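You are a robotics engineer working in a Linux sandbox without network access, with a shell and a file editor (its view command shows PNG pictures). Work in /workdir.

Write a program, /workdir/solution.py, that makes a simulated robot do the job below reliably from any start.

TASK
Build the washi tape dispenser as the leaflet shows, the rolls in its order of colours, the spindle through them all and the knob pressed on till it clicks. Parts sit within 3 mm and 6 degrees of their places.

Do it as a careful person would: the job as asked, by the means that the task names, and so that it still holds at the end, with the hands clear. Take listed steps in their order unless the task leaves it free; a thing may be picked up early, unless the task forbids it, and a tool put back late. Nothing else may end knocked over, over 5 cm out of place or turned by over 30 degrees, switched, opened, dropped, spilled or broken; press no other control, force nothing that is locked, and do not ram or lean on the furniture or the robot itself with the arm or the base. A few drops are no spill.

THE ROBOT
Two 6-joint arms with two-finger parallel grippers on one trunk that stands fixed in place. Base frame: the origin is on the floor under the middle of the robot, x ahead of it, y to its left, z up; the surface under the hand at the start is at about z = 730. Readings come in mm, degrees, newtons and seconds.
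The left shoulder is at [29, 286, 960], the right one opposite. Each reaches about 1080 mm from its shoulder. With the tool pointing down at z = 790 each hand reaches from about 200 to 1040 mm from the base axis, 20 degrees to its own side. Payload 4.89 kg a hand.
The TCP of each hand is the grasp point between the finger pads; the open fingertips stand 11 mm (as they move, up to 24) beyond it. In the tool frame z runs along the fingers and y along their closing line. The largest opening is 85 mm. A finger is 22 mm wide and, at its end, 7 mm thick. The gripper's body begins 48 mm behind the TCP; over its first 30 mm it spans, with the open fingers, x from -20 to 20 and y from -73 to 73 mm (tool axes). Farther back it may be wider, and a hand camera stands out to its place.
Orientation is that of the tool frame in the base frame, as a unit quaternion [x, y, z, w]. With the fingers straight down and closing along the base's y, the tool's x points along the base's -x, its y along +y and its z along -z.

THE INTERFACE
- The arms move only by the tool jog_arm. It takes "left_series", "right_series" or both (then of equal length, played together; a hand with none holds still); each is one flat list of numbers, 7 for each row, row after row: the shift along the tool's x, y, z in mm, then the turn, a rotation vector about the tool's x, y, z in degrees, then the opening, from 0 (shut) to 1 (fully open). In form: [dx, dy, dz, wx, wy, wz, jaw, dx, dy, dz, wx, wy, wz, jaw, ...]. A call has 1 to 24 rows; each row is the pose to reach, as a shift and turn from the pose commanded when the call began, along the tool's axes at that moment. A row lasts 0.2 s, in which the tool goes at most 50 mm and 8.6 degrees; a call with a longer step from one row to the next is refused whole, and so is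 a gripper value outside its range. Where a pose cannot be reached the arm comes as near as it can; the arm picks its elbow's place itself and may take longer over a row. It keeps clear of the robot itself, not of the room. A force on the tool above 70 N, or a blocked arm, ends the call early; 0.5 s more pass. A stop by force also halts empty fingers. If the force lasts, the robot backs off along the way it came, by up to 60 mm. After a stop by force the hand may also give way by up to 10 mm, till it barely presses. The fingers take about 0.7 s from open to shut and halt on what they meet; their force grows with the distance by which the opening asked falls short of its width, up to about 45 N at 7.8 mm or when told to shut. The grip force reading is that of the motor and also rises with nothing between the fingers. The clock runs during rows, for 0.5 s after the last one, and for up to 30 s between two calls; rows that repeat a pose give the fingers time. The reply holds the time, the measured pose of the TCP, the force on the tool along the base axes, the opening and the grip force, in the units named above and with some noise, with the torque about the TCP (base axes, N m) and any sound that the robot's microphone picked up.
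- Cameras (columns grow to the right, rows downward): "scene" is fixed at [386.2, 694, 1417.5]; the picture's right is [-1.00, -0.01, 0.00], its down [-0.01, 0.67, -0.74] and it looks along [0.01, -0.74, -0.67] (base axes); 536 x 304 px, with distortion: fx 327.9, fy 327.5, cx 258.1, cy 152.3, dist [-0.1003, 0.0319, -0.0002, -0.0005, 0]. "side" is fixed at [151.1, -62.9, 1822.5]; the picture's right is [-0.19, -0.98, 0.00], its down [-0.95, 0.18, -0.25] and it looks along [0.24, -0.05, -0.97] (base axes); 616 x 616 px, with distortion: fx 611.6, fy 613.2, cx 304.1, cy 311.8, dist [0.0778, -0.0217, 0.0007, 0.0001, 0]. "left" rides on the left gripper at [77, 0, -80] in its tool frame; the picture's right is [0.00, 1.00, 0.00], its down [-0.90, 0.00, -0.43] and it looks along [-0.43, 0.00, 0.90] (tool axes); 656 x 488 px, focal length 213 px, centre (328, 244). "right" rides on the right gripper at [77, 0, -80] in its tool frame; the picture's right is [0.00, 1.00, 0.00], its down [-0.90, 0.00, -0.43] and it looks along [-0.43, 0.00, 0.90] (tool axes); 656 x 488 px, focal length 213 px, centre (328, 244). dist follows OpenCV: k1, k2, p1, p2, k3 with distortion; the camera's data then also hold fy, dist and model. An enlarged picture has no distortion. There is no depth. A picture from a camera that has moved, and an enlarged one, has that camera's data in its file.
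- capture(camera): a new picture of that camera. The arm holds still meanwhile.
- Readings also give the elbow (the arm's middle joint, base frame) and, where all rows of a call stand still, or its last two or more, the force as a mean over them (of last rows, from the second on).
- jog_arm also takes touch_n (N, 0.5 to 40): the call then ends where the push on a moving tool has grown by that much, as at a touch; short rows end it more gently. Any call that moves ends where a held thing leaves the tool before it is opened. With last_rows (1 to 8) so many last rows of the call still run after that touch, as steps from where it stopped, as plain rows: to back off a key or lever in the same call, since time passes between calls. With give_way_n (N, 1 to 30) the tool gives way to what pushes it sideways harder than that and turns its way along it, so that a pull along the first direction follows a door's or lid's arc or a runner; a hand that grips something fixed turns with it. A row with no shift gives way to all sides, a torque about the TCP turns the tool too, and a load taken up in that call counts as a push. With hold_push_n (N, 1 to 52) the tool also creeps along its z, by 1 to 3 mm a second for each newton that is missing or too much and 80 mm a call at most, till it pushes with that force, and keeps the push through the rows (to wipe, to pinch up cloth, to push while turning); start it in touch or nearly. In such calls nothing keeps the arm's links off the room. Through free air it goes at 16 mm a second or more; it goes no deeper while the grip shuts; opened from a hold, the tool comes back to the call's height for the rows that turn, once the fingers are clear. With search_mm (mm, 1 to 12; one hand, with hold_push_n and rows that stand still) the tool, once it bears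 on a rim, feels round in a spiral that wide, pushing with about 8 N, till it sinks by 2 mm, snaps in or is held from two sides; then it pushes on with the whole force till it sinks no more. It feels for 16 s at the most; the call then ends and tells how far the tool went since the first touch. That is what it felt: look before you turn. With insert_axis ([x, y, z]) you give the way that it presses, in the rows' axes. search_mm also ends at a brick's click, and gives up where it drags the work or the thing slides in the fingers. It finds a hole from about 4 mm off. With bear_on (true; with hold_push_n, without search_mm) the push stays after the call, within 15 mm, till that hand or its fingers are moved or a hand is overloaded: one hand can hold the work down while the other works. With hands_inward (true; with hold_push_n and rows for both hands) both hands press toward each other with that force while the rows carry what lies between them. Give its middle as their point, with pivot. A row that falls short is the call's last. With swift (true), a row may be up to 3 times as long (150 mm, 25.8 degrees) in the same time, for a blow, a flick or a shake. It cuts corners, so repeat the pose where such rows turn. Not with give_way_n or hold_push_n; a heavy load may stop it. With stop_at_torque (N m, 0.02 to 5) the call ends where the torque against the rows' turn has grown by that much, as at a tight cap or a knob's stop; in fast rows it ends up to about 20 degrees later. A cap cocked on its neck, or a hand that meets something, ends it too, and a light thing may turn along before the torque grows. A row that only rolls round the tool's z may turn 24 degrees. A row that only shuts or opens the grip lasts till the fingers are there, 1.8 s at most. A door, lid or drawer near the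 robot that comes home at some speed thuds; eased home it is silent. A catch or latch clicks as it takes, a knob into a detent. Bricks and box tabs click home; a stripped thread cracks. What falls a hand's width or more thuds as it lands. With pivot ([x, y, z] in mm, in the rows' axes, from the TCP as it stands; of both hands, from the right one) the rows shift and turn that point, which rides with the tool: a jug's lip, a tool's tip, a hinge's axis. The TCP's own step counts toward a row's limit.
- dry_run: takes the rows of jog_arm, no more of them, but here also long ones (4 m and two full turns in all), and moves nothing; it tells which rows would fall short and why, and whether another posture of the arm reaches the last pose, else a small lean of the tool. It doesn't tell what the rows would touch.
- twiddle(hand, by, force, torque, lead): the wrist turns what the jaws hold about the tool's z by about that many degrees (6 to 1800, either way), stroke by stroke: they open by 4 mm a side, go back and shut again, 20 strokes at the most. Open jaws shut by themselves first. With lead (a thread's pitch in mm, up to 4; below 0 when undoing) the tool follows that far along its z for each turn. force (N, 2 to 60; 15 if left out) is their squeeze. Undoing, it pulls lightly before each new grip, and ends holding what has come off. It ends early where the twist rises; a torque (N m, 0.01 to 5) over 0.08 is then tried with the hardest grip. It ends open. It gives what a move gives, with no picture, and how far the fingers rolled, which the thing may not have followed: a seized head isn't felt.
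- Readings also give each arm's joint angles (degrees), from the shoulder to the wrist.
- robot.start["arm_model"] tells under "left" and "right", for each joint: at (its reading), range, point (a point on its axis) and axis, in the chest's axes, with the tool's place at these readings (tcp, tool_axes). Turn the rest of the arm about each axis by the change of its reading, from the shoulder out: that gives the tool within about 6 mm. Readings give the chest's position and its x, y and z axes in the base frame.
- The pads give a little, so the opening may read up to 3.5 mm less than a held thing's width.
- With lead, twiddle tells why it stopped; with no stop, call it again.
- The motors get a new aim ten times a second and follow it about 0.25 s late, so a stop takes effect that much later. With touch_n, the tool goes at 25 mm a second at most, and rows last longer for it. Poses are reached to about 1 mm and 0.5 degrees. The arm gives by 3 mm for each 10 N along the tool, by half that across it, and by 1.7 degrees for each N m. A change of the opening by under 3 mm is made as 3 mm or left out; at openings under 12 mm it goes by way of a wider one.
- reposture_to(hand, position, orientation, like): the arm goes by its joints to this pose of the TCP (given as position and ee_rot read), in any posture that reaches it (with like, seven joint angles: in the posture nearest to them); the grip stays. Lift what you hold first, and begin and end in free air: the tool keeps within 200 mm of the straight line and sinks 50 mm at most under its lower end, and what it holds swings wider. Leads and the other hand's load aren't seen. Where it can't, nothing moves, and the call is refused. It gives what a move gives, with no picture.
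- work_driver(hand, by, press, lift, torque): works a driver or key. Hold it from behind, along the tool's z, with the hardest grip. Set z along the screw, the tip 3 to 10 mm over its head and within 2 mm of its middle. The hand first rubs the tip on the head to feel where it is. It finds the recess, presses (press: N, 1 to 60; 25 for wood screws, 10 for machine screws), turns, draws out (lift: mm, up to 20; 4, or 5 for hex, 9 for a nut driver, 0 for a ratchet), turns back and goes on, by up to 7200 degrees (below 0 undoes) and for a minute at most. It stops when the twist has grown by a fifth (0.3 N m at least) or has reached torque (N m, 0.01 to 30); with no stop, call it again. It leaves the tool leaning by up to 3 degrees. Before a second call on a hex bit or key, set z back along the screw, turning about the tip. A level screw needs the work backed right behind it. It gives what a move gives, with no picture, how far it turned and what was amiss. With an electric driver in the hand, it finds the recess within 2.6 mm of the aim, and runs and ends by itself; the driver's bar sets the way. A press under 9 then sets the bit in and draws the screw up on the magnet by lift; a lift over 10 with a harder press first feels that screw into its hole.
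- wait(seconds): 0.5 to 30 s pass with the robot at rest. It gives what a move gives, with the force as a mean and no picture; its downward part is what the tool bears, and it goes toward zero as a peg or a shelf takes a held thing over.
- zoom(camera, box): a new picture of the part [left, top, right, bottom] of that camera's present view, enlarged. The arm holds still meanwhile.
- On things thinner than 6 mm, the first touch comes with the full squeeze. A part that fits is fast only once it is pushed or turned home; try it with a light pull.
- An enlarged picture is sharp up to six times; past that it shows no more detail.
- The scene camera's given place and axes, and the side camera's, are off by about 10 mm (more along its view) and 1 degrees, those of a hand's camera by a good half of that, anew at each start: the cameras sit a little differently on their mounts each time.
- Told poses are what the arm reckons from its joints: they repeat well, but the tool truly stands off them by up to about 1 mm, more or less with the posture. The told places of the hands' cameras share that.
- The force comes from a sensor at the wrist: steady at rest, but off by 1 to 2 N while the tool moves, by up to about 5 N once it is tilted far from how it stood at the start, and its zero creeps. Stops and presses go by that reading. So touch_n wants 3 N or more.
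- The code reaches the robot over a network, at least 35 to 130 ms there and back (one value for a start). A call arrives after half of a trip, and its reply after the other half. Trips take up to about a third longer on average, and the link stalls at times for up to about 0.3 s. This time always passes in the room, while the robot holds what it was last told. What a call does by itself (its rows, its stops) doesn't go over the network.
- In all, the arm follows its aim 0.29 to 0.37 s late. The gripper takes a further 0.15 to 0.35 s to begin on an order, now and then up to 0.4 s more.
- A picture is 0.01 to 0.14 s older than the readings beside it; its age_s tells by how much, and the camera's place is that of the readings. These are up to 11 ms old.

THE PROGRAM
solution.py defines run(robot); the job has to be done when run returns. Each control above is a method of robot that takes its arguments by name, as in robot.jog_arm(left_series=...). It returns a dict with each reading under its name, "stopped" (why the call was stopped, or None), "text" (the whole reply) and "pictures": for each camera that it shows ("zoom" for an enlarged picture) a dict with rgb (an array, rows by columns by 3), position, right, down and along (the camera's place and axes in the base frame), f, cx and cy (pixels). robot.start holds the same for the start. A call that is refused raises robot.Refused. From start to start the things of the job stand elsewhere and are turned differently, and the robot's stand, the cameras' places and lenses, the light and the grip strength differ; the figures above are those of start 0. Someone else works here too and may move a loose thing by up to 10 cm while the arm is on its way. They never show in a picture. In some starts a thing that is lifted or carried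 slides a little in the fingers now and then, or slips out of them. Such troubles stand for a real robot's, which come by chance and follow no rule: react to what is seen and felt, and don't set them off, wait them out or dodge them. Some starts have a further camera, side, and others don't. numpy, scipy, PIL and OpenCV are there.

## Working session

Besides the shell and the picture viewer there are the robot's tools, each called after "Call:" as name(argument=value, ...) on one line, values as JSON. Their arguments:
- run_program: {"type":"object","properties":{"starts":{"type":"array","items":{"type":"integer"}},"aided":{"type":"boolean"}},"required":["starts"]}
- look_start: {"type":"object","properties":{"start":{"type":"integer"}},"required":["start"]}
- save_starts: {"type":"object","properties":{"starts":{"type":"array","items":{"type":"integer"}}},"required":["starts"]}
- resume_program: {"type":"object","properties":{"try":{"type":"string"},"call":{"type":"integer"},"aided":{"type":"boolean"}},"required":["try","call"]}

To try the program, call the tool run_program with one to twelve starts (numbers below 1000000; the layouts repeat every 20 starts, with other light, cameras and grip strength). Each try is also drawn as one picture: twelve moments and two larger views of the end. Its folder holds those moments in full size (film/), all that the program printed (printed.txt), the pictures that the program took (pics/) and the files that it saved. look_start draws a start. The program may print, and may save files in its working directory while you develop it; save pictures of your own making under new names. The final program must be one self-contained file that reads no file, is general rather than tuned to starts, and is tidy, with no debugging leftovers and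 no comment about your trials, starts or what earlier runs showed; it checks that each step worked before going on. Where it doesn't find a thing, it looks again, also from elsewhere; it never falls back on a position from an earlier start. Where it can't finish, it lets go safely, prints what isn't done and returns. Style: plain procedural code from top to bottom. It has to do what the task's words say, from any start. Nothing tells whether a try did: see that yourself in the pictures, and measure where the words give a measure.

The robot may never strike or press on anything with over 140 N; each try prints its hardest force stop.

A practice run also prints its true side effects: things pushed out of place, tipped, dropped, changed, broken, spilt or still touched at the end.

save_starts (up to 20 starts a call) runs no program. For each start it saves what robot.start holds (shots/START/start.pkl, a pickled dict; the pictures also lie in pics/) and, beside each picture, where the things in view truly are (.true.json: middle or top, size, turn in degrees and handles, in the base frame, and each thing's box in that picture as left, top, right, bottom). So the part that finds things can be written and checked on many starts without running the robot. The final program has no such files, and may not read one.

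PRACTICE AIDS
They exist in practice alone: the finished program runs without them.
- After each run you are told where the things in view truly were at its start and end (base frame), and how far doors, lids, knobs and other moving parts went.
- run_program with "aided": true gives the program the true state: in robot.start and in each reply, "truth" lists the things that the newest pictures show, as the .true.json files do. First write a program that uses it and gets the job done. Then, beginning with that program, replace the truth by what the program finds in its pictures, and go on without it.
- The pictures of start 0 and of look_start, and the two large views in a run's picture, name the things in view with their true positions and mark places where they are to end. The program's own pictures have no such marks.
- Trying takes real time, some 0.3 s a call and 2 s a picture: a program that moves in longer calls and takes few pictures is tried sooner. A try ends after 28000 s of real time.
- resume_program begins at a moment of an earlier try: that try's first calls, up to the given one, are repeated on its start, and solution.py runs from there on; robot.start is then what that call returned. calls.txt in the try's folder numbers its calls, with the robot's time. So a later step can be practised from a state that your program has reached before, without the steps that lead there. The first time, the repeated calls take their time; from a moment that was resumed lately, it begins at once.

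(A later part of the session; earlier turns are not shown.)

```bash
cd /workdir/dev; cat p3_camera.py p4_fit.py p5_board.py
```

```text
# ---------------------------------------------------------------- pictures

FRAME = np.array([656, 488])
MAT_COLOUR = np.array([82.0, 127.0, 113.0])
COLOURS = {  # red, green and blue in full light; then windows: hue, its half width, least and most saturation, least value
    'mat': [(0, 0, 0), (161, 11, 0.12, 0.48, 0.15)],
    'white': [(0, 0, 0), (0, 190, -1, 0.14, 0.3)],
    'wood': [(0.80, 0.70, 0.53), (37, 13, 0.16, 0.52, 0.15)],
    'brown': [(0, 0, 0), (17, 12, 0.17, 0.6, 0.12)],
    'gold': [(0.95, 0.82, 0.40), (48, 13, 0.3, 1.1, 0.15), (70, 26, 0.1, 0.6, 0.85)],
    'red': [(0.90, 0.51, 0.49), (2, 13, 0.28, 0.8, 0.2)],
    'pink': [(0.92, 0.69, 0.67), (3, 18, 0.12, 0.42, 0.3)],
    'orange': [(0.90, 0.57, 0.33), (25, 10, 0.44, 1.1, 0.25)],
    'yellow': [(0.92, 0.79, 0.33), (48, 10, 0.46, 1.1, 0.25)],
    'green': [(0.60, 0.80, 0.56), (104, 28, 0.18, 0.8, 0.2)],
    'teal': [(0, 0, 0), (180, 11, 0.42, 1.1, 0.15)],
    'blue': [(0.41, 0.57, 0.80), (215, 18, 0.27, 1.1, 0.2)],
    'purple': [(0.71, 0.63, 0.87), (262, 26, 0.15, 0.8, 0.2)]}
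LENS_CENTRE = np.array([77.0, 0.0, -80.0])
lens = {}         # hand -> its camera's pose in the tool frame, focal length and picture centre
shade = {}        # hand -> the colour of the mat in its camera


def camera_pose(picture):
    u, _, vt = np.linalg.svd(np.array([picture['right'], picture['down'], picture['along']]).T)
    pose = shift(*picture['position'])
    pose[:3, :3] = u @ vt
    return pose


def project(view, points):
    local = (points - view['pose'][:3, 3]) @ view['pose'][:3, :3]
    return local[..., :2] / np.maximum(local[..., 2:], 1) * view['f'] + view['centre']


def balanced(view):
    """Adds the picture's colours as they would be in plain light, judged by the green of the mat.

    Once a camera's tint is known, only the brightness is judged anew.
    """
    image = cv2.GaussianBlur(view['rgb'].astype(np.float32), (0, 0), 0.7)
    pixels = image[::4, ::4].reshape(-1, 3) + 1
    tints = np.log(pixels[:, [0, 2]] / pixels[:, [1]])
    known = view['hand'] in shade
    colour = shade.get(view['hand'], MAT_COLOUR)
    for radius in [0.07] if known else [0.25, 0.15, 0.1, 0.07]:
        green = (length(tints - np.log(colour[[0, 2]] / colour[1])) < radius) & (pixels[:, 1] > 50)
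        if green.mean() > 0.005:
            colour = colour * np.median(pixels[green, 1]) / colour[1] if known else np.median(pixels[green], 0)
    view['shade'], view['image'] = colour, image * (MAT_COLOUR / colour / 255).astype(np.float32)
    burnt = image > np.maximum(0.94 * np.percentile(pixels, 99.8, axis=0), 205)
    view['burnt'] = burnt & ~burnt.all(2, keepdims=True)
    view['likeness'] = {}
    return view


def likeness(view, colour):
    """A picture that is 1 where a pixel has the colour and falls to 0 where it has not; overexposure is allowed for."""
    if colour not in view['likeness']:
        lit, *windows = COLOURS[colour]
        restored = np.maximum(view['image'], view['burnt'] * np.float32(lit))
        hue, saturation, value = cv2.split(cv2.cvtColor(restored, cv2.COLOR_RGB2HSV))
        margins = [np.minimum.reduce([(width - np.abs((hue - middle + 180) % 360 - 180)) / 6, (saturation - low) / 0.06,
                                      (high - saturation) / 0.08, (value - dark) / 0.1])
                   for middle, width, low, high, dark in windows]
        view['likeness'][colour] = np.clip(np.max(margins, 0) + 0.5, 0, 1)
    return view['likeness'][colour]


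def sample(image, pixels):
    grid = pixels.reshape(len(pixels), -1, 2).astype(np.float32)
    return cv2.remap(image, grid, None, cv2.INTER_LINEAR).reshape(pixels.shape[:-1] + image.shape[2:])


def photo(hand, points=None):
    """A picture of a hand's camera, enlarged on the given points."""
    if points is None:
        picture = robot.capture(camera=hand)['pictures'][hand]
        lens[hand] = dict(pose=inverse(tool(hand)) @ camera_pose(picture), f=picture['f'],
                          centre=np.array([picture['cx'], picture['cy']]))
    else:
        pixels = project(dict(lens[hand], pose=tool(hand) @ lens[hand]['pose'] @ mount[hand]), points)
        low, high = pixels.min(0).clip(0, FRAME), pixels.max(0).clip(0, FRAME)
        size = FRAME * np.clip(((high - low) / FRAME).max(), 0.18, 1)
        corner = ((low + high - size) / 2).clip(0, FRAME - size)
        picture = robot.zoom(camera=hand, box=[int(v) for v in np.r_[corner, corner + size].round()])['pictures']['zoom']
    told = camera_pose(picture)
    view = dict(rgb=picture['rgb'], told=told, pose=told @ mount[hand], f=picture['f'], hand=hand, tool=tool(hand),
                centre=np.array([picture['cx'], picture['cy']]) - 0.5, width=reading[hand + '_width'])
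    return balanced(view)


def around(point, radius, height=0.0):
    return point + np.array(list(itertools.product((-radius, radius), (-radius, radius), (-height, height))))


def view_from_above(hand, point, height, yaws=(0, 45, -45, 90, -90)):
    """Brings a hand's camera as nearly over a point as the arm and the leaflet allow. Tells whether it could."""
    outward = point - [60, 420 * SIDE[hand], point[2]]
    options = []
    for yaw, aside in itertools.product(yaws, np.arange(-5, 6) * 0.1 * height):
        eye = point + UP * height + aside * outward / length(outward)
        pose = shift(*eye) @ down(yaw) @ shift(0.15 * height) @ shift(*-LENS_CENTRE)
        x, _, z = carry(inverse(pose), point) - LENS_CENTRE
        if -0.5 < x / z < 0.2 and clearance(swept_points(hand, [pose]))[0] > 12:
            options.append((abs(aside) + 2 * effort(hand, pose), pose))
    return any(travel(hand, pose) for _, pose in sorted(options, key=lambda option: option[0])[:8])


# ---------------------------------------------------------------- fitting shapes to pictures

RAY_STEPS = np.r_[1:12:1.0, 12:40:2.0, 40:150:4.0]


def in_sight(view, points, blockers):
    """Which points lie in the picture with nothing between them and the camera."""
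    pixels = project(view, points)
    seen = ((pixels > 4) & (pixels < np.array(view['rgb'].shape[1::-1]) - 5)).all(1)
    rays = view['pose'][:3, 3] - points
    steps = points[:, None] + rays[:, None] * np.minimum(RAY_STEPS / length(rays)[:, None], 0.9)[..., None]
    fingers = [(FINGER, view['tool'] @ pose, 85, 1.0) for pose in finger_poses(view['width'])]
    solids = [(shape['prisms'], pose, shape['radius'], -0.1) for shape, pose in blockers]
    for prisms, pose, radius, margin in fingers + [(PALM['prisms'][:1], view['tool'], 110, 0)] + solids:
        near = (length(steps - pose[:3, 3]) < radius) & seen[:, None]
        seen[np.nonzero(near)[0][gap(prisms, carry(inverse(pose), steps[near])) < margin]] = False
    return seen


def thinned(mask, most):
    index = np.flatnonzero(mask)
    return index[np.random.default_rng(0).permutation(len(index))[:most]]


def facing(shape, normals, sight, least=0.0):
    """Which faces show their colour to the camera. The sides of the shiny bar only mirror what is around."""
    return ((normals * sight).sum(1) > least * length(sight)) & ((normals[:, 2] > 0.4) | (shape is not SHAPES['bar']))


def seen_edges(view, shape, pose, blockers):
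    """The edge samples in sight, and which of them outline a patch of one colour."""
    point = carry(pose, shape['edges'][:, 0])
    first, second = (shape['edges'][:, i] @ pose[:3, :3].T for i in (2, 3))
    sight = view['pose'][:3, 3] - point
    facing_first, facing_second = facing(shape, first, sight), facing(shape, second, sight)
    outline = np.where(shape['seam'], facing_second, facing_first != facing_second)
    crease = facing_first & facing_second & ((first * second).sum(1) < 0.85)
    index = thinned(outline | crease, 700)
    index = index[in_sight(view, (point + 0.4 * (first + second))[index], blockers + [(shape, pose)])]
    return index, outline[index]


def edge_lines(view, shape, pose, index):
    """For edge samples: the pixel, the outward normal in the picture and the pixels to a millimetre."""
    edges = shape['edges'][index]
    point = carry(pose, edges[:, 0])
    pixel = project(view, point)
    along = project(view, point + edges[:, 1] @ pose[:3, :3].T) - pixel
    normal = along[:, ::-1] * [1, -1] / (length(along)[:, None] + 1e-9)
    outward = np.where(shape['seam'][index, None], edges[:, 2], edges[:, 2] + edges[:, 3])
    normal *= np.sign(((project(view, point + outward @ pose[:3, :3].T) - pixel) * normal).sum(1))[:, None]
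    return pixel, normal, view['f'] / carry(inverse(view['pose']), point)[:, 2].clip(20)


def profiles(image, pixel, normal, offsets):
    lines = pixel[:, None] + offsets[..., None] * normal[:, None]
    return sum(sample(image, lines + k * normal[:, None, ::-1] * [1, -1]) for k in (-1.5, 0, 1.5)) / 3


def edge_offsets(view, shape, pose, index, reach, by_colour):
    """Searches across each edge sample for the edge in the picture. Gives the offset in mm and its strength."""
    pixel, normal, scale = edge_lines(view, shape, pose, index)
    step = max(0.4 / np.median(scale), reach / 14)
    blur = max(1.0 / np.median(scale), 0.9 * by_colour) / step
    count = int(reach / step + 2.5 * blur) + 1
    offsets = np.arange(-count, count + 1) * step
    if by_colour:
        level = np.zeros((len(index), len(offsets)))
        for colour in set(shape['edge_colours'][index]):
            own = shape['edge_colours'][index] == colour
            level[own] = profiles(likeness(view, colour), pixel[own], normal[own], offsets * scale[own, None])
        strength = (-2.5 * blur * gaussian_filter1d(level, blur, axis=1, order=1, mode='nearest')).clip(0)
    else:
        level = np.sqrt(profiles(view['image'], pixel, normal, offsets * scale[:, None]))
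        strength = length(2.5 * blur * gaussian_filter1d(level, blur, axis=1, order=1, mode='nearest'))
        strength = strength / (strength + 0.06)
    before, middle, after = strength[:, :-2], strength[:, 1:-1], strength[:, 2:]
    peaks = middle * (middle > before) * (middle >= after) * np.exp(-(offsets[1:-1] / reach) ** 2)
    best = np.arange(len(index)), peaks.argmax(1)
    bend = np.minimum(before[best] - 2 * middle[best] + after[best], -1e-9)
    found = offsets[1:-1][best[1]] + step * (0.5 * (before[best] - after[best]) / bend).clip(-0.5, 0.5)
    return found, middle[best] * (peaks[best] > 0), normal, scale


def fit(views, shape, guess, doubt, reaches, blockers=(), frame=None):
    """Moves a shape from a guess onto its edges in the pictures.

    doubt is how far it may be off along and about the axes of frame (its own, if left out).
    reaches are the search widths, round by round; the wide rounds go by colour, the narrow ones by contrast.
    """
    frame = placed(guess if frame is None else frame, guess[:3, 3])
    doubt, change, sights = np.maximum(doubt, 1e-3), np.zeros(6), None

    def posed(step):
        return frame @ twist(step) @ inverse(frame) @ guess

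    for count, reach in enumerate(reaches):
        pose, by_colour = posed(change), reach > 1.5
        if count % 2 == 0:
            sights = [seen_edges(view, shape, pose, list(blockers)) for view in views]
        slopes, offsets, weights = [], [], []
        for view, (index, outline) in zip(views, sights):
            index = index[outline] if by_colour else index
            if len(index) > 5:
                found, strength, normal, scale = edge_offsets(view, shape, pose, index, reach, by_colour)
                moved = [project(view, carry(posed(change + 0.1 * unit), shape['edges'][index, 0]))
                         for unit in np.r_[np.zeros((1, 6)), np.eye(6)]]
                slopes.append(((np.array(moved[1:]) - moved[0]) * normal).sum(2).T / scale[:, None] / 0.1)
                offsets.append(found)
                weights.append(strength ** 2)
        if not slopes:
            break
        slopes, offsets, weights, step = np.vstack(slopes), np.hstack(offsets), np.hstack(weights), np.zeros(6)
        for tolerance in reach * np.array([1, 0.6, 0.35, 0.25, 0.2]):
            weight = weights / (1 + ((offsets - slopes @ step) / tolerance) ** 2) ** 2 / (1.0 if by_colour else 0.5) ** 2 / 4
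            step = np.linalg.solve(slopes.T * weight @ slopes + np.diag(doubt ** -2.0),
                                   slopes.T @ (weight * offsets) - change / doubt ** 2)
        change += step
    return posed(change)


def painted(view, shape, pose, blockers):
    """The share of a shape's faces in sight that show the right colour."""
    point, normal = carry(pose, shape['faces'][:, 0]), shape['faces'][:, 1] @ pose[:3, :3].T
    index = thinned(facing(shape, normal, view['pose'][:3, 3] - point, 0.2), 400)
    index = index[in_sight(view, (point + 0.5 * normal)[index], list(blockers) + [(shape, pose)])]
    pixels, colours = project(view, point[index]), shape['face_colours'][index]
    total = sum(sample(likeness(view, colour), pixels[colours == colour]).sum() for colour in set(colours))
    return total / len(index) if len(index) >= 10 else 0.0


def agreement(view, shape, pose, blockers=()):
    """How well a pose matches a picture, from 0 to 1: the share of right colours times that of edges found."""
    index, outline = seen_edges(view, shape, pose, list(blockers))
    if outline.sum() < 10:
        return 0.0
    found, strength, _, scale = edge_offsets(view, shape, pose, index[outline], 1.2, False)
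    edged = np.mean((2 * strength).clip(0, 1) * np.exp(-(found / np.maximum(0.8, 1.2 / scale)) ** 2))
    return painted(view, shape, pose, blockers) * edged


# ---------------------------------------------------------------- the board and the cameras


def on_plane(view, pixels, height):
    """Where the lines of sight through pixels meet a level plane."""
    rays = np.c_[(pixels - view['centre']) / view['f'], np.ones(len(pixels))] @ view['pose'][:3, :3].T
    return view['pose'][:3, 3] + rays * (height - view['pose'][2, 3]) / rays[:, 2:]


def from_above(view, image, xs, ys, height):
    """The picture redrawn on a level plane, with x down the rows and y along them, and where it is valid."""
    points = np.dstack([*np.meshgrid(xs, ys, indexing='ij'), np.full((len(xs), len(ys)), height)])
    pixels = project(view, points).astype(np.float32)
    valid = ((pixels > 0) & (pixels < np.array(image.shape[1::-1]) - 1)).all(-1)
    return sample(image, pixels), valid & (carry(inverse(view['pose']), points)[..., 2] > 1)


def stencil(outlines, yaw, cell, size):
    """Outlines drawn filled around the middle of a square, as from_above would show them."""
    mask = np.zeros((size, size), np.uint8)
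    for outline in outlines:
        points = np.array(outline) @ turn('z', yaw)[:2, :2].T
        cv2.fillConvexPoly(mask, np.round((points[:, ::-1] / cell + size // 2) * 16).astype(np.int32), 1, shift=4)
    return mask.astype(np.float32)


def find_board(views):
    """The pose of the board, roughly, from the outline of its mat and the wooden base on it."""
    cell = 5.0
    xs, ys = np.arange(0, 1300, cell), np.arange(-900, 900, cell)
    mat, table, wood = (np.max([np.multiply(*from_above(view, likeness(view, colour), xs, ys, height)) for view in views], 0)
                        for colour, height in (('mat', MAT_Z), ('white', MAT_Z), ('wood', MAT_Z + 17)))
    (x0, y0), (x1, y1) = MAT_CENTRE - MAT_HALF, MAT_CENTRE + MAT_HALF
    best = 0, None
    for yaw in range(-24, 25, 3):
        inside, wider, base = (stencil([outline], yaw, cell, 211) for outline in (
            box(x0, x1, y0, y1), box(x0 - 30, x1 + 30, y0 - 30, y1 + 30), box(-52, 52, -100, 100)))
        score = sum(cv2.filter2D(image, -1, mask, borderType=cv2.BORDER_CONSTANT) for image, mask in (
            (mat - table * (1 - mat), 2 * inside - wider), (wood - mat, 4 * base))) / inside.sum()
        row, column = np.unravel_index(score.argmax(), score.shape)
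        if score.max() > best[0]:
            best = score.max(), shift(xs[row], ys[column], MAT_Z) @ turn('z', yaw)
    return best[1] if best[0] > 0.55 else None


def grid_marks(view, board):
    """Points on the mat's printed lines with the lines' normals, and the pixels where the picture shows them."""
    nodes = np.array(list(itertools.product(range(-110, 151, 20), range(-230, 231, 20), [0])), float)
    points = np.vstack([nodes + [0, 10, 0], nodes + [10, 0, 0]])
    normals = np.repeat([[1.0, 0, 0], [0, 1.0, 0]], len(nodes), 0)
    offsets = np.arange(-7, 7.01, 0.2)
    lines = points[:, None] + offsets[:, None] * normals[:, None]
    strips = [project(view, carry(board, lines + k * np.cross(normals, UP)[:, None])) for k in (-4, -2, 0, 2, 4)]
    level = sum(sample(view['image'], strip).mean(-1) for strip in strips) / 5
    ridge = (gaussian_filter1d(level, 2, axis=1) - gaussian_filter1d(level, 7, axis=1))[:, 10:-10]
    green = np.mean([sample(likeness(view, 'mat'), strip).mean(1) for strip in strips], 0) > 0.85
    near = length(carry(board, points) - view['pose'][:3, 3]) < 1.6 * view['f']
    good = green & near & (ridge.max(1) > 0.008)
    seen = points + offsets[10:-10][ridge.argmax(1), None] * normals
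    return points[good], normals[good], project(view, carry(board, seen[good]))


def solve_mount(views, boards):
    """How a hand's camera truly sits, and where the board is, from the mat's grid in several pictures."""
    marks = [grid_marks(view, board) for view, board in zip(views, boards)]

    def posed(values):
        return shift(*values[:2]) @ where['board'] @ turn('z', values[2]), twist(values[3:])

    def misfit(values):
        board, correction = posed(values)
        errors = [((carry(inverse(board), on_plane(dict(view, pose=view['told'] @ correction), pixels, MAT_Z)) - points)
                   * normals).sum(1) for view, (points, normals, pixels) in zip(views, marks)]
        return np.hstack(errors + [0.02 * values[3:6], 0.3 * values[6:]])

    values = least_squares(misfit, np.zeros(9), loss='soft_l1', f_scale=1.0).x
    values = least_squares(misfit, values, loss='cauchy', f_scale=0.4).x
    errors = np.abs(misfit(values))
    return *posed(values), len(errors) > 150 and np.median(errors) < 0.5


def board_in(view):
    """The board's pose as one picture shows it through a camera that is not yet corrected."""
    poses = [fit([view], SHAPES['board'], where['board'] @ shift(x, y), [20, 20, 8, 0.4, 0.4, 4], [20, 12, 6, 3, 1.5, 1.2, 1])
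             for x, y in ((0, 0), (8, 8), (8, -8), (-8, 8), (-8, -8))]
    return max(poses, key=lambda pose: agreement(view, SHAPES['board'], pose))


def calibrate(hand):
    """Finds how a hand's camera sits, and with it the board's exact place."""
    make_room(hand)
    views, boards = [], []
    for height in (200, 240):
        for y, yaw in ((120 * SIDE[hand], 0), (0, 90 * SIDE[hand]), (-120 * SIDE[hand], 0), (0, -90 * SIDE[hand])):
            if view_from_above(hand, on_board(-10, y), height, [yaw]):
                views.append(photo(hand))
                boards.append(board_in(views[-1]))
        if len(views) > 2:
            board, correction, fitted = solve_mount(views, boards)
            print('cal', hand, len(views), fitted, untwist(board).round(1), untwist(correction).round(1))  # DBG
            if fitted:
                where['board'], mount[hand] = board, correction
                shade[hand] = np.median([view['shade'] for view in views], 0)
                return
    raise Trouble('the %s camera does not show the mat clearly' % hand)


def get_bearings():
    """Finds the board from high up, then corrects both hand cameras on its mat."""
    for hand in SIDE:
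        aim[hand], opening[hand], mount[hand] = tool(hand), 85, np.eye(4)
        move(hand, raised(aim[hand], max(0, 1090 - aim[hand][2, 3])))
    views = []
    for x, y in ((400, 250), (600, 200), (450, 380)):
        for hand in sorted(SIDE, key=lambda hand: SIDE[hand] * aim[hand][1, 3]):
            move(hand, shift(x, y * SIDE[hand], 1170) @ down(0, -15))
        views += [photo(hand) for hand in SIDE]
        board = find_board(views)
        if board is not None:
            where['board'] = where['base'] = board
            for hand in ('right', 'left'):
                calibrate(hand)
            where['base'] = where['board']
            return True
    raise Trouble('the board is nowhere to be seen')
```

```bash
cd /workdir/dev; cat p6_find.py p7_grip.py
```

```text
# ---------------------------------------------------------------- finding parts

CELL = 2.0
RESTS = {  # how a part can lie: its turn, the height of its origin, and the yaws to try
    'roll': [(np.eye(4), 7.5, [0]), (turn('x', 90), 21.5, range(0, 180, 15))],
    'knob': [(np.eye(4), 8, [0]), (turn('x', 90), 17, range(0, 180, 15))],
    'rail': [(np.eye(4), 6, range(0, 180, 3))],
    'spindle': [(turn('x', -90), 17, range(0, 360, 5))],
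    'cheek': [(np.eye(4), 33.5, range(0, 180, 6)), (turn('x', 90), 4, range(0, 360, 12))]}
WIDE, NARROW = [6, 4, 2.5, 1.5, 1.2, 1], [1.5, 1.2, 1, 1]


def others(name):
    """The shapes and poses of everything else that may hide a part."""
    things = [(shape_of(other), pose) for other, pose in where.items() if other not in (name, 'board')]
    return things + [(shape_of(held), tool(hand) @ grip) for hand, (held, grip) in load.items() if held != name]


def footprints(shape, rest):
    """For each colour of a shape, where it shows from straight above."""
    span = np.arange(-1, 1.001, 1 / (shape['radius'] // CELL + 8)) * (shape['radius'] // CELL + 8) * CELL
    grid = carry(inverse(rest), np.stack(np.meshgrid(span, span, np.arange(-34, 25, 3.0), indexing='ij'), -1))
    masks = {}
    for piece in shape['prisms']:
        masks[piece['colour']] = masks.get(piece['colour'], 0) | (gap([piece], grid) < 0).any(2)
    return {colour: mask.astype(np.uint8) for colour, mask in masks.items()}


def guesses(view, name, centre, reach):
    """The likeliest poses of a part in an area, from the pattern of its colours."""
    shape, found = shape_of(name), []
    xs, ys = (np.arange(c - r - shape['radius'], c + r + shape['radius'], CELL) for c, r in zip(centre, reach))
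    for rest, height, yaws in RESTS[kind(name)]:
        masks = footprints(shape, rest)
        main = max(masks, key=lambda colour: masks[colour].sum())
        border = cv2.dilate(masks[main], np.ones((11, 11))) - cv2.dilate(masks[main], np.ones((5, 5)))
        kernels = {colour: mask / mask.sum() * (1.0 if colour == main else 0.3) for colour, mask in masks.items()}
        kernels[main] = kernels[main] - 0.8 * border / border.sum()
        maps = {colour: np.multiply(*from_above(view, likeness(view, colour), xs, ys, MAT_Z + height + 4)) for colour in masks}
        size = len(border)
        scores = np.array([sum(cv2.filter2D(maps[colour], -1, cv2.warpAffine(
            kernel, cv2.getRotationMatrix2D((size // 2, size // 2), yaw, 1), (size, size)), borderType=cv2.BORDER_CONSTANT)
            for colour, kernel in kernels.items()) for yaw in yaws])
        best = scores.max(0)
        if main == 'white':
            best *= floor_height(np.dstack([*np.meshgrid(xs, ys, indexing='ij'), 0 * best]) + 0.0) == MAT_Z
        for _ in range(3):
            row, column = np.unravel_index(best.argmax(), best.shape)
            point = np.array([xs[row], ys[column], 0])
            pose = shift(*point + UP * (floor_height(point) + height)) @ turn('z', yaws[scores[:, row, column].argmax()]) @ rest
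            found.append((best[row, column], pose))
            cv2.circle(best, (column, row), int(shape['radius'] / CELL / 2) + 5, 0, -1)
    holders = [where['board'] @ shift(x, 220, 33.5) @ turn('z', 90) for x in (5, -75) if kind(name) == 'cheek']
    return holders + [pose for score, pose in sorted(found, key=lambda item: -item[0])[:4] if score > 0.2]


def match(views, name, pose):
    return np.mean([agreement(view, shape_of(name), pose, others(name)) for view in views])


def variants(name, pose):
    """Other ways in which a part may lie that look much the same from above."""
    if kind(name) == 'rail':
        return [pose @ turn('y', angle) for angle in (30, -30, 60, -60, 90)]
    if kind(name) in ('roll', 'knob') or name in handled:
        return [placed(turn('z', yaw) @ turn('x', 18) @ turn('z', -yaw) @ pose, pose[:3, 3]) for yaw in range(0, 360, 60)]
    return []


def refine(views, name, guess, thorough=True):
    """The pose of a part at rest near a guess, and how well it matches."""
    shape, blockers = shape_of(name), others(name)
    tilt = 2 if kind(name) in ('cheek', 'spindle') and name not in handled else 8
    trials = [(guess, [4, 4, 0.5, 0.3, 0.3, 6], WIDE), (guess, [1.5, 1.5, 1, 1, 1, 1], NARROW),
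              (guess, [5, 5, 5, tilt, tilt, 6], [10] + WIDE)]
    fits = [fit(views, shape, start, doubt, reaches, blockers, np.eye(4)) for start, doubt, reaches in trials]
    scores = [match(views, name, pose) * weight for pose, weight in zip(fits, (1, 1, 0.96))]
    if thorough and (max(scores) < 0.8 or kind(name) == 'rail'):
        for start in variants(name, fits[np.argmax(scores)]):
            fits.append(fit(views, shape, start, [4, 4, 4, tilt, tilt, 4], WIDE[1:], blockers, np.eye(4)))
            scores.append(match(views, name, fits[-1]) * 0.92)
    return fits[np.argmax(scores)], max(scores)


def plausibility(name, pose):
    """Less than 1 for a rare way of lying, for a place that proved wrong and for one that something else takes up."""
    if name in handled and near_seat(name, pose):
        return 1.0
    rare = kind(name) in ('roll', 'knob') and abs(pose[2, 2]) < 0.6 and name not in handled
    wrong = any(name == other and length(pose[:3, 3] - place[:3, 3]) < 25 for other, place in mistaken)
    taken = np.mean(clearance(carry(pose, shape_of(name)['faces'][::7, :1]), [name]) < -1) > 0.04
    twin = any(length(pose[:3, 3] - where[other][:3, 3]) < 12 for other in ORDER if other in where and other != name)
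    return 0.6 ** rare * 0.7 ** wrong * 0.6 ** (taken and name not in handled) * 0.3 ** twin


def lifted(view, pose, height):
    """The pose that looks the same in a picture but lies higher."""
    sight = view['pose'][:3, 3] - pose[:3, 3]
    return shift(*sight * height / sight[2]) @ pose


def seek(view, name, centre, reach):
    """The best match for a part in an area. One that has been picked up may have fallen onto the dispenser."""
    found = [(None, 0.0)]
    for guess in guesses(view, name, centre, reach):
        beside = np.abs(carry(inverse(where['base']), guess[:3, 3])[:2]) - [50, 98]
        for height in (0, 18, 36, 54) if name in handled and beside.max() < 25 else [0]:
            pose, score = refine([view], name, lifted(view, guess, height), thorough=False)
            found.append((pose, score * plausibility(name, pose)))
        if max(score for _, score in found) > 0.6:
            break
    return max(found, key=lambda item: item[1])


def usual_hand(name):
    return 'right' if kind(name) in ('roll', 'spindle') else 'left'


def hands_for(name, point):
    """Both hands, the one that is better placed for a part first."""
    usual = 'left' if name in ROLLS and near_seat(name, shift(*point)) else usual_hand(name)
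    above = shift(*point + 60 * UP) @ down()
    return sorted(SIDE, key=lambda hand: awkwardness(hand, above) + 150 * (hand != usual))


def look_down(hands, point, height, yaws=(0, 45, -45, 90, -90)):
    """Brings the camera of the first hand that can get there over a point."""
    for hand in hands:
        make_room(hand)
        if view_from_above(hand, point, height, yaws):
            return hand
    raise Trouble('neither hand can look there')


def focus(name):
    """The middle and the radius of what there is to see of a part: of a spindle that is in, only the head."""
    if name == 'spindle' and near_seat(name, where[name]):
        return carry(where[name], [0, 0, -90]), 25
    return where[name][:3, 3], shape_of(name)['radius']


def close_look(hand, name):
    point, radius = focus(name)
    return photo(hand, around(point, radius + 30, 10))


def survey():
    """Notes where the loose parts lie, from three pictures along the board."""
    views = {y: photo(look_down([hand, OTHER[hand]], on_board(-40, y), 310, [0]))
             for hand, y in (('left', 270), ('left', 0), ('right', -270))}
    for name in sorted(ORDER, key=lambda name: -shape_of(name)['radius']):
        pose, score = max((seek(view, name, on_board(20, y)[:2], (220, 230)) for y, view in views.items()), key=lambda item: item[1])
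        print('  survey', name, round(score, 2), None if pose is None else pose[:3, 3].round())  # DBG
        if score > 0.15:
            where[name] = pose


def confirm(name, least):
    """Looks closely at the place where a part is thought to be. Gives the picture, or None if it is not there."""
    point, _ = focus(name)
    view = close_look(look_down(hands_for(name, point), point, 200), name)
    where[name], score = refine([view], name, where[name])
    note('confirm', name, where[name], score)  # DBG
    if score * plausibility(name, where[name]) > least:
        return view
    del where[name]


def locate(name):
    """Finds a part, wherever it has got to, and gives a close picture of it."""
    stations = [on_board(x, y) for x in (-60, 70) for y in (0, 260, -260)] + [on_board(0, 450), on_board(0, -430)]
    if name in where:
        last = np.r_[where[name][:2, 3], MAT_Z]
        stations = [last] + sorted(stations, key=lambda point: length(point - last))
        if view := confirm(name, 0.3 if near_seat(name, where[name]) else 0.4):
            return view
    for point in stations:
        view = photo(look_down(hands_for(name, point), point, 290))
        pose, score = seek(view, name, point[:2], (220, 230))
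        if score > 0.12:
            where[name] = pose
            if view := confirm(name, 0.35):
                return view
    raise Trouble('the %s is nowhere to be seen' % name)


# ---------------------------------------------------------------- taking and holding

SPINS = [turn('z', angle) for angle in range(0, 360, 15)]
SYMMETRIES = {'roll': SPINS + [spin @ turn('x', 180) for spin in SPINS], 'knob': SPINS, 'spindle': SPINS,
              'cheek': [np.eye(4), turn('z', 180)], 'rail': [turn(axis, angle) for axis, angle in zip('xxyz', (0, 180, 180, 180))]}
RIM_GRIP = turn('x', -90) @ down(-90) @ shift(-2, 0, -13.5)
TOP_GRIP = shift(z=28.5) @ down()


def bar_grip(along, lean=0):
    return shift(y=along) @ down(90, lean) @ shift(z=-21.5)


GRIPS = {  # the tool's pose in the part's frame, a cost, the part's width between the fingers, and the opening to come with
    'roll': [(down(0, lean) @ shift(z=-16.5), 20 + abs(lean) + 60 * (lean > 30), 43, 57) for lean in (0, 15, -15, 28, -28, 45)]
            + [(RIM_GRIP, 0, 43, 57)],
    'knob': [(down(0, -30) @ shift(3, 0, -19.5), 0, 34, 48)],
    'spindle': [(shift(z=-61) @ turn('x', 90) @ down(-90, 15) @ shift(z=-16), 0, 24, 38)],
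    'cheek': [(TOP_GRIP, 0, 8, 22)] + [(shift(z=z) @ turn('x', 90) @ down(yaw) @ shift(z=-17), cost, width, wide)
                                       for z, cost, width, wide in ((-36, 30, 56, 68), (19, 60, 55, 59.5)) for yaw in (90, -90)],
    'rail': [(bar_grip(along, lean), abs(along) + abs(lean), 10, 25) for along in (0, 15, -15, 30, -30) for lean in (0, 15, -15)]
            + [(turn('y', 90) @ bar_grip(along), 5 + abs(abs(along) - 22), 12, 25) for along in (22, -22, 5, -5, 40, -40)]}
PASSES = {  # a part's turn when the right hand offers it, the ways to take it, its width, and the opening to come with
    'roll': (turn('x', 60), [RIM_GRIP], 42, 60),
    'cheek': (turn('x', -30), [TOP_GRIP, turn('z', 180) @ TOP_GRIP], 8, 24),
    'rail': (turn('x', -30) @ turn('z', 90), [turn('z', yaw) @ bar_grip(along) for yaw in (0, 180)
                                              for along in (10, -10, 28, -28, 45, -45)], 10, 26)}


def aligned(name, pose, like):
    """Of the poses that put a part in the same place, the one that is turned most like another pose."""
    if kind(name) in ('cheek', 'rail'):
        return min((pose @ same for same in SYMMETRIES[kind(name)]), key=lambda p: length(untwist(inverse(like) @ p)[3:]))
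    flipped = kind(name) == 'roll' and pose[:3, 2] @ like[:3, 2] < 0
    return placed(swing(like[:3, 2], pose[:3, 2] * (-1 if flipped else 1)) @ like, pose[:3, 3])


def squeeze_for(name):
    """The opening to ask for: the rolls are held lightly, all else firmly."""
    return 37.5 if kind(name) == 'roll' else 0


def grasps(name, hand):
    """The best ways for a hand to take a part where it lies: cost, tool pose, the part's width and the opening."""
    pose, options = where[name], []
    if kind(name) not in ('cheek', 'rail'):
        pose = aligned(name, pose, turn('z', heading(pose[:3, 2]) + 90) @ turn('x', 90))
    for same, (grip, cost, width, wide) in itertools.product(SYMMETRIES[kind(name)], GRIPS[kind(name)]):
        grasp = pose @ same @ grip
        tilt, slant = tilt_of(grasp), abs(90 - angle_between(grasp[:3, 1], UP))
        if tilt > (64 if name == 'knob' else 55) or slant > 40:
            continue
        points = carry(grasp, np.vstack([hand_points(width), hand_points(wide)]))
        sunk = max(0, (floor_height(points) + 1.2 - points[:, 2]).max() / np.cos(np.radians(tilt)))
        grasp = grasp @ shift(z=-sunk)
        room = clearance(np.array([carry(grasp @ shift(z=z), hand_points(wide)) for z in (0, -20, -45)]), [name]).min()
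        if sunk < 7 and room > -1:
            cost += 0.2 * tilt + 0.5 * slant + 5 * sunk + 12 * max(0, 6 - room) + effort(hand, grasp)
            cost += sum(60 * np.exp(-(angle_between(grasp[:3, 1], axis) / 25) ** 2) for axis in failed.get(name, []))
            options.append((cost, grasp, width, wide))
    return sorted(options, key=lambda option: option[0])[:12]


def approach(name, hands):
    """Brings a hand, open, to just above a part."""
    handicap = 1000 if name in ('spindle', 'knob') else 60
    options = [(cost + handicap * (hand != usual_hand(name)), hand, *rest) for hand in hands for cost, *rest in grasps(name, hand)]
    for _, hand, grasp, width, wide in sorted(options, key=lambda option: option[0]):
        make_room(hand)
        opening[hand] = wide
        if travel(hand, grasp @ shift(z=-45), then=[grasp]):
            return hand, grasp, width, wide
    raise Trouble('no hand can get at the %s' % name)


def take(name, view):
    """Picks up a part that a picture has just shown."""
    hand, *_ = approach(name, SIDE)
    second = close_look(hand, name)
    where[name], _ = refine([second, view], name, where[name])
    note('hover', name, where[name], match([second], name, where[name]))  # DBG
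    if match([second], name, where[name]) < 0.4:
        mistaken.append((name, where[name]))
        raise Trouble('the %s is no longer where it was' % name)
    hand, grasp, width, wide = approach(name, [hand])
    handled.add(name)
    blocked = feel(hand, grasp, touch=5, stride=4) > 3
    if blocked or abs(set_jaws(hand, squeeze_for(name)) - width) > 4:
        failed.setdefault(name, []).extend([grasp[:3, 1], -grasp[:3, 1]])
        set_jaws(hand, wide)
        move(hand, grasp @ shift(z=-45), 15)
        raise Trouble('the fingers did not get hold of the %s' % name)
    print('  took', name, hand, reading[hand + '_width'], untwist(inverse(tool(hand)) @ grasp).round(1), 'tilt %.0f' % tilt_of(grasp))  # DBG
    load[hand] = name, shift(*(inverse(tool(hand)) @ grasp)[:3, 3] * [1, 0, 1]) @ inverse(grasp) @ where.pop(name)
    move(hand, raised(aim[hand], 30), 10)


def check_load(hand, also=np.zeros((0, 3))):
    """Measures how a part sits in the fingers. Gives the picture, which takes in some more points."""
    name, grip = load[hand]
    shape, blockers, best = shape_of(name), others(name), (0.0, None)
    view = photo(hand, np.vstack([carry(tool(hand) @ grip, 1.4 * shape['edges'][::5, 0]), also]))
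    for angle, reaches in ((0, NARROW), (0, WIDE), (15, WIDE), (-15, WIDE), (35, WIDE), (-35, WIDE)):
        guess = tool(hand) @ shift(z=18) @ turn('y', angle) @ shift(z=-18) @ grip
        pose = fit([view], shape, guess, [4, 1, 4, 1, 6, 1], reaches, blockers, tool(hand))
        best = max(best, (agreement(view, shape, pose, blockers), pose), key=lambda option: option[0])
        if best[0] > 0.6 and reaches is WIDE:
            break
    if best[0] < 0.3:
        raise Trouble('the %s cannot be made out in the fingers' % name)
    print('  held', name, '%.2f' % best[0], untwist(inverse(tool(hand)) @ aligned(name, best[1], tool(hand) @ grip) @ inverse(placed(grip, np.zeros(3))) @ shift(*-grip[:3, 3]))[3:].round(1), (inverse(tool(hand)) @ best[1])[:3, 3].round(1), grip[:3, 3].round(1))  # DBG
    load[hand] = name, inverse(tool(hand)) @ best[1]
    return view


def tool_for(hand, pose, attitude):
    """The tool pose, turned about like attitude, that brings the held part to a pose."""
    name, grip = load[hand]
    return aligned(name, pose, attitude @ grip) @ inverse(grip)


def release(hand, slack):
    """Opens the fingers a little, least where they may be in a cheek's notches, and notes where the part stays."""
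    name, grip = load.pop(hand)
    where[name], width = tool(hand) @ grip, reading[hand + '_width']
    set_jaws(hand, width + (4.5 if width > 50 else slack))


def hand_solids(pose, width):
    """The shapes and poses of a hand's palm and fingers."""
    return [(PALM, pose)] + [(dict(prisms=FINGER, radius=85), pose @ finger) for finger in finger_poses(width)]


def meetings(giver):
    """Where and how the held part can change hands, best first: the part's pose and the taker's grip."""
    taker, (name, _) = OTHER[giver], load[giver]
    offer, grips, _, wide = PASSES[kind(name)]
    attitude, options = turn('x', -60 * SIDE[giver]) @ down(), []
    offer = turn('z', 180 * (giver == 'left')) @ offer
    solids = hand_solids(tool_for(giver, offer, attitude), reading[giver + '_width'])
    grips = [grip for grip in grips if kind(name) == 'roll' or min(
        gap(shape['prisms'], carry(inverse(pose) @ offer @ grip, hand_points(wide))).min() for shape, pose in solids) > 5]
    for x, y, z in itertools.product((0, -60, 60, 120), (135, 170, 100), (85, 115, 145)):
        meeting = shift(*on_board(x, y * SIDE[giver], z)) @ offer
        giving = tool_for(giver, meeting, attitude)
        points = swept_points(giver, [giving])
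        if clearance(points)[0] > 12 and points[..., 2].min() > MAT_Z + 25:
            cost = awkwardness(giver, giving) + 0.1 * abs(x) + 0.2 * abs(y - 135) + z
            options += [(cost + effort(taker, meeting @ grip) + abs(grip[1, 3]), meeting, grip) for grip in grips]
    for _, meeting, grip in sorted(options, key=lambda option: option[0]):
        if clearance(carry(meeting @ grip, hand_points(wide + 4))[None])[0] > 12:
            yield meeting, grip


def hand_over(giver):
    """Passes a part that is held the wrong way to the other hand, which takes it at right angles to the first."""
    taker, (name, _) = OTHER[giver], load[giver]
    attitude, (*_, width, wide) = turn('x', -60 * SIDE[giver]) @ down(), PASSES[kind(name)]
    make_room(giver)
    for meeting, grip in itertools.islice(meetings(giver), 8):
        if travel(giver, tool_for(giver, meeting, attitude)):
            break
    else:
        raise Trouble('the hands have no place to meet')
    check_load(giver)
    move(giver, tool_for(giver, meeting, attitude))
    opening[taker] = wide
    go(taker, meeting @ grip @ shift(z=-50), then=[meeting @ grip])
    held, shape = tool(giver) @ load[giver][1], shape_of(name)
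    view = photo(taker, carry(held, 1.7 * shape['edges'][::5, 0]))
    blockers = others(name) + hand_solids(tool(giver), reading[giver + '_width'])[1:]
    seen = fit([view], shape, held, [2, 2, 2, 3, 2, 2], WIDE[1:], blockers, np.eye(4))
    print('  meet', (seen - held)[:3, 3].round(1), untwist(inverse(seen) @ held)[3:].round(1))  # DBG
    taking = aligned(name, seen, meeting) @ grip
    blocked = feel(taker, taking, touch=6, stride=5) > 3
    if blocked or abs(set_jaws(taker, squeeze_for(name)) - width) > 2.5:
        set_jaws(taker, wide)
        move(taker, taking @ shift(z=-60), 15)
        raise Trouble('the other hand did not get hold of the %s' % name)
    release(giver, 14)
    del where[name]
    load[taker] = name, inverse(tool(taker)) @ seen
    move(giver, aim[giver] @ shift(z=-55), 20)
    park(giver)
    return taker


def set_down(hand):
    """Puts the held part down on a free spot of the mat, where it can be taken again."""
    name, grip = load[hand]
    make_room(hand)
    rests = RESTS[kind(name)] + [(turn('y', 90), 8, None)] * (kind(name) == 'rail')
    options = [(tool_for(hand, rest, down(yaw)), height) for rest, height, _ in rests for yaw in range(0, 360, 90)]
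    attitude, height = min(options, key=lambda option: tilt_of(option[0]) + option[1])
    outline, options = carry(grip, shape_of(name)['edges'][::15, 0]), []
    for x, y, yaw in itertools.product(range(-100, 141, 40), range(-340, 341, 40), range(0, 360, 45)):
        spot = on_board(x, y, height)
        put, opposite = (shift(*spot) @ turn('z', yaw + half) @ placed(attitude, np.zeros(3)) @ shift(*-grip[:3, 3])
                         for half in (0, 180))
        again = opposite if name == 'knob' and height > 10 else shift(*spot + 20 * UP) @ down()
        cost = effort(hand, put) + 2 * awkwardness(usual_hand(name), again) + 0.2 * length(spot - aim[hand][:3, 3])
        if (floor_height(carry(put, outline)) == MAT_Z).all():
            options.append((cost + 0.5 * max(0, x - 40), put, again))
    options.sort(key=lambda option: option[0])
    free = (put for margin in (20, 6) for _, put, again in options
            if clearance(carry(put, outline)[None])[0] > margin and clearance(swept_points(hand, [put]))[0] > margin
            and clearance(carry(again, hand_points(57))[None])[0] > margin - 10)
    for put in itertools.islice(free, 30):
        if travel(hand, raised(put, 35), then=[put]):
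            feel(hand, raised(put, -6), stride=3)
            release(hand, 10)
            move(hand, aim[hand] @ shift(z=-45), 10)
            return
    raise Trouble('there is no free spot for the %s' % name)
```

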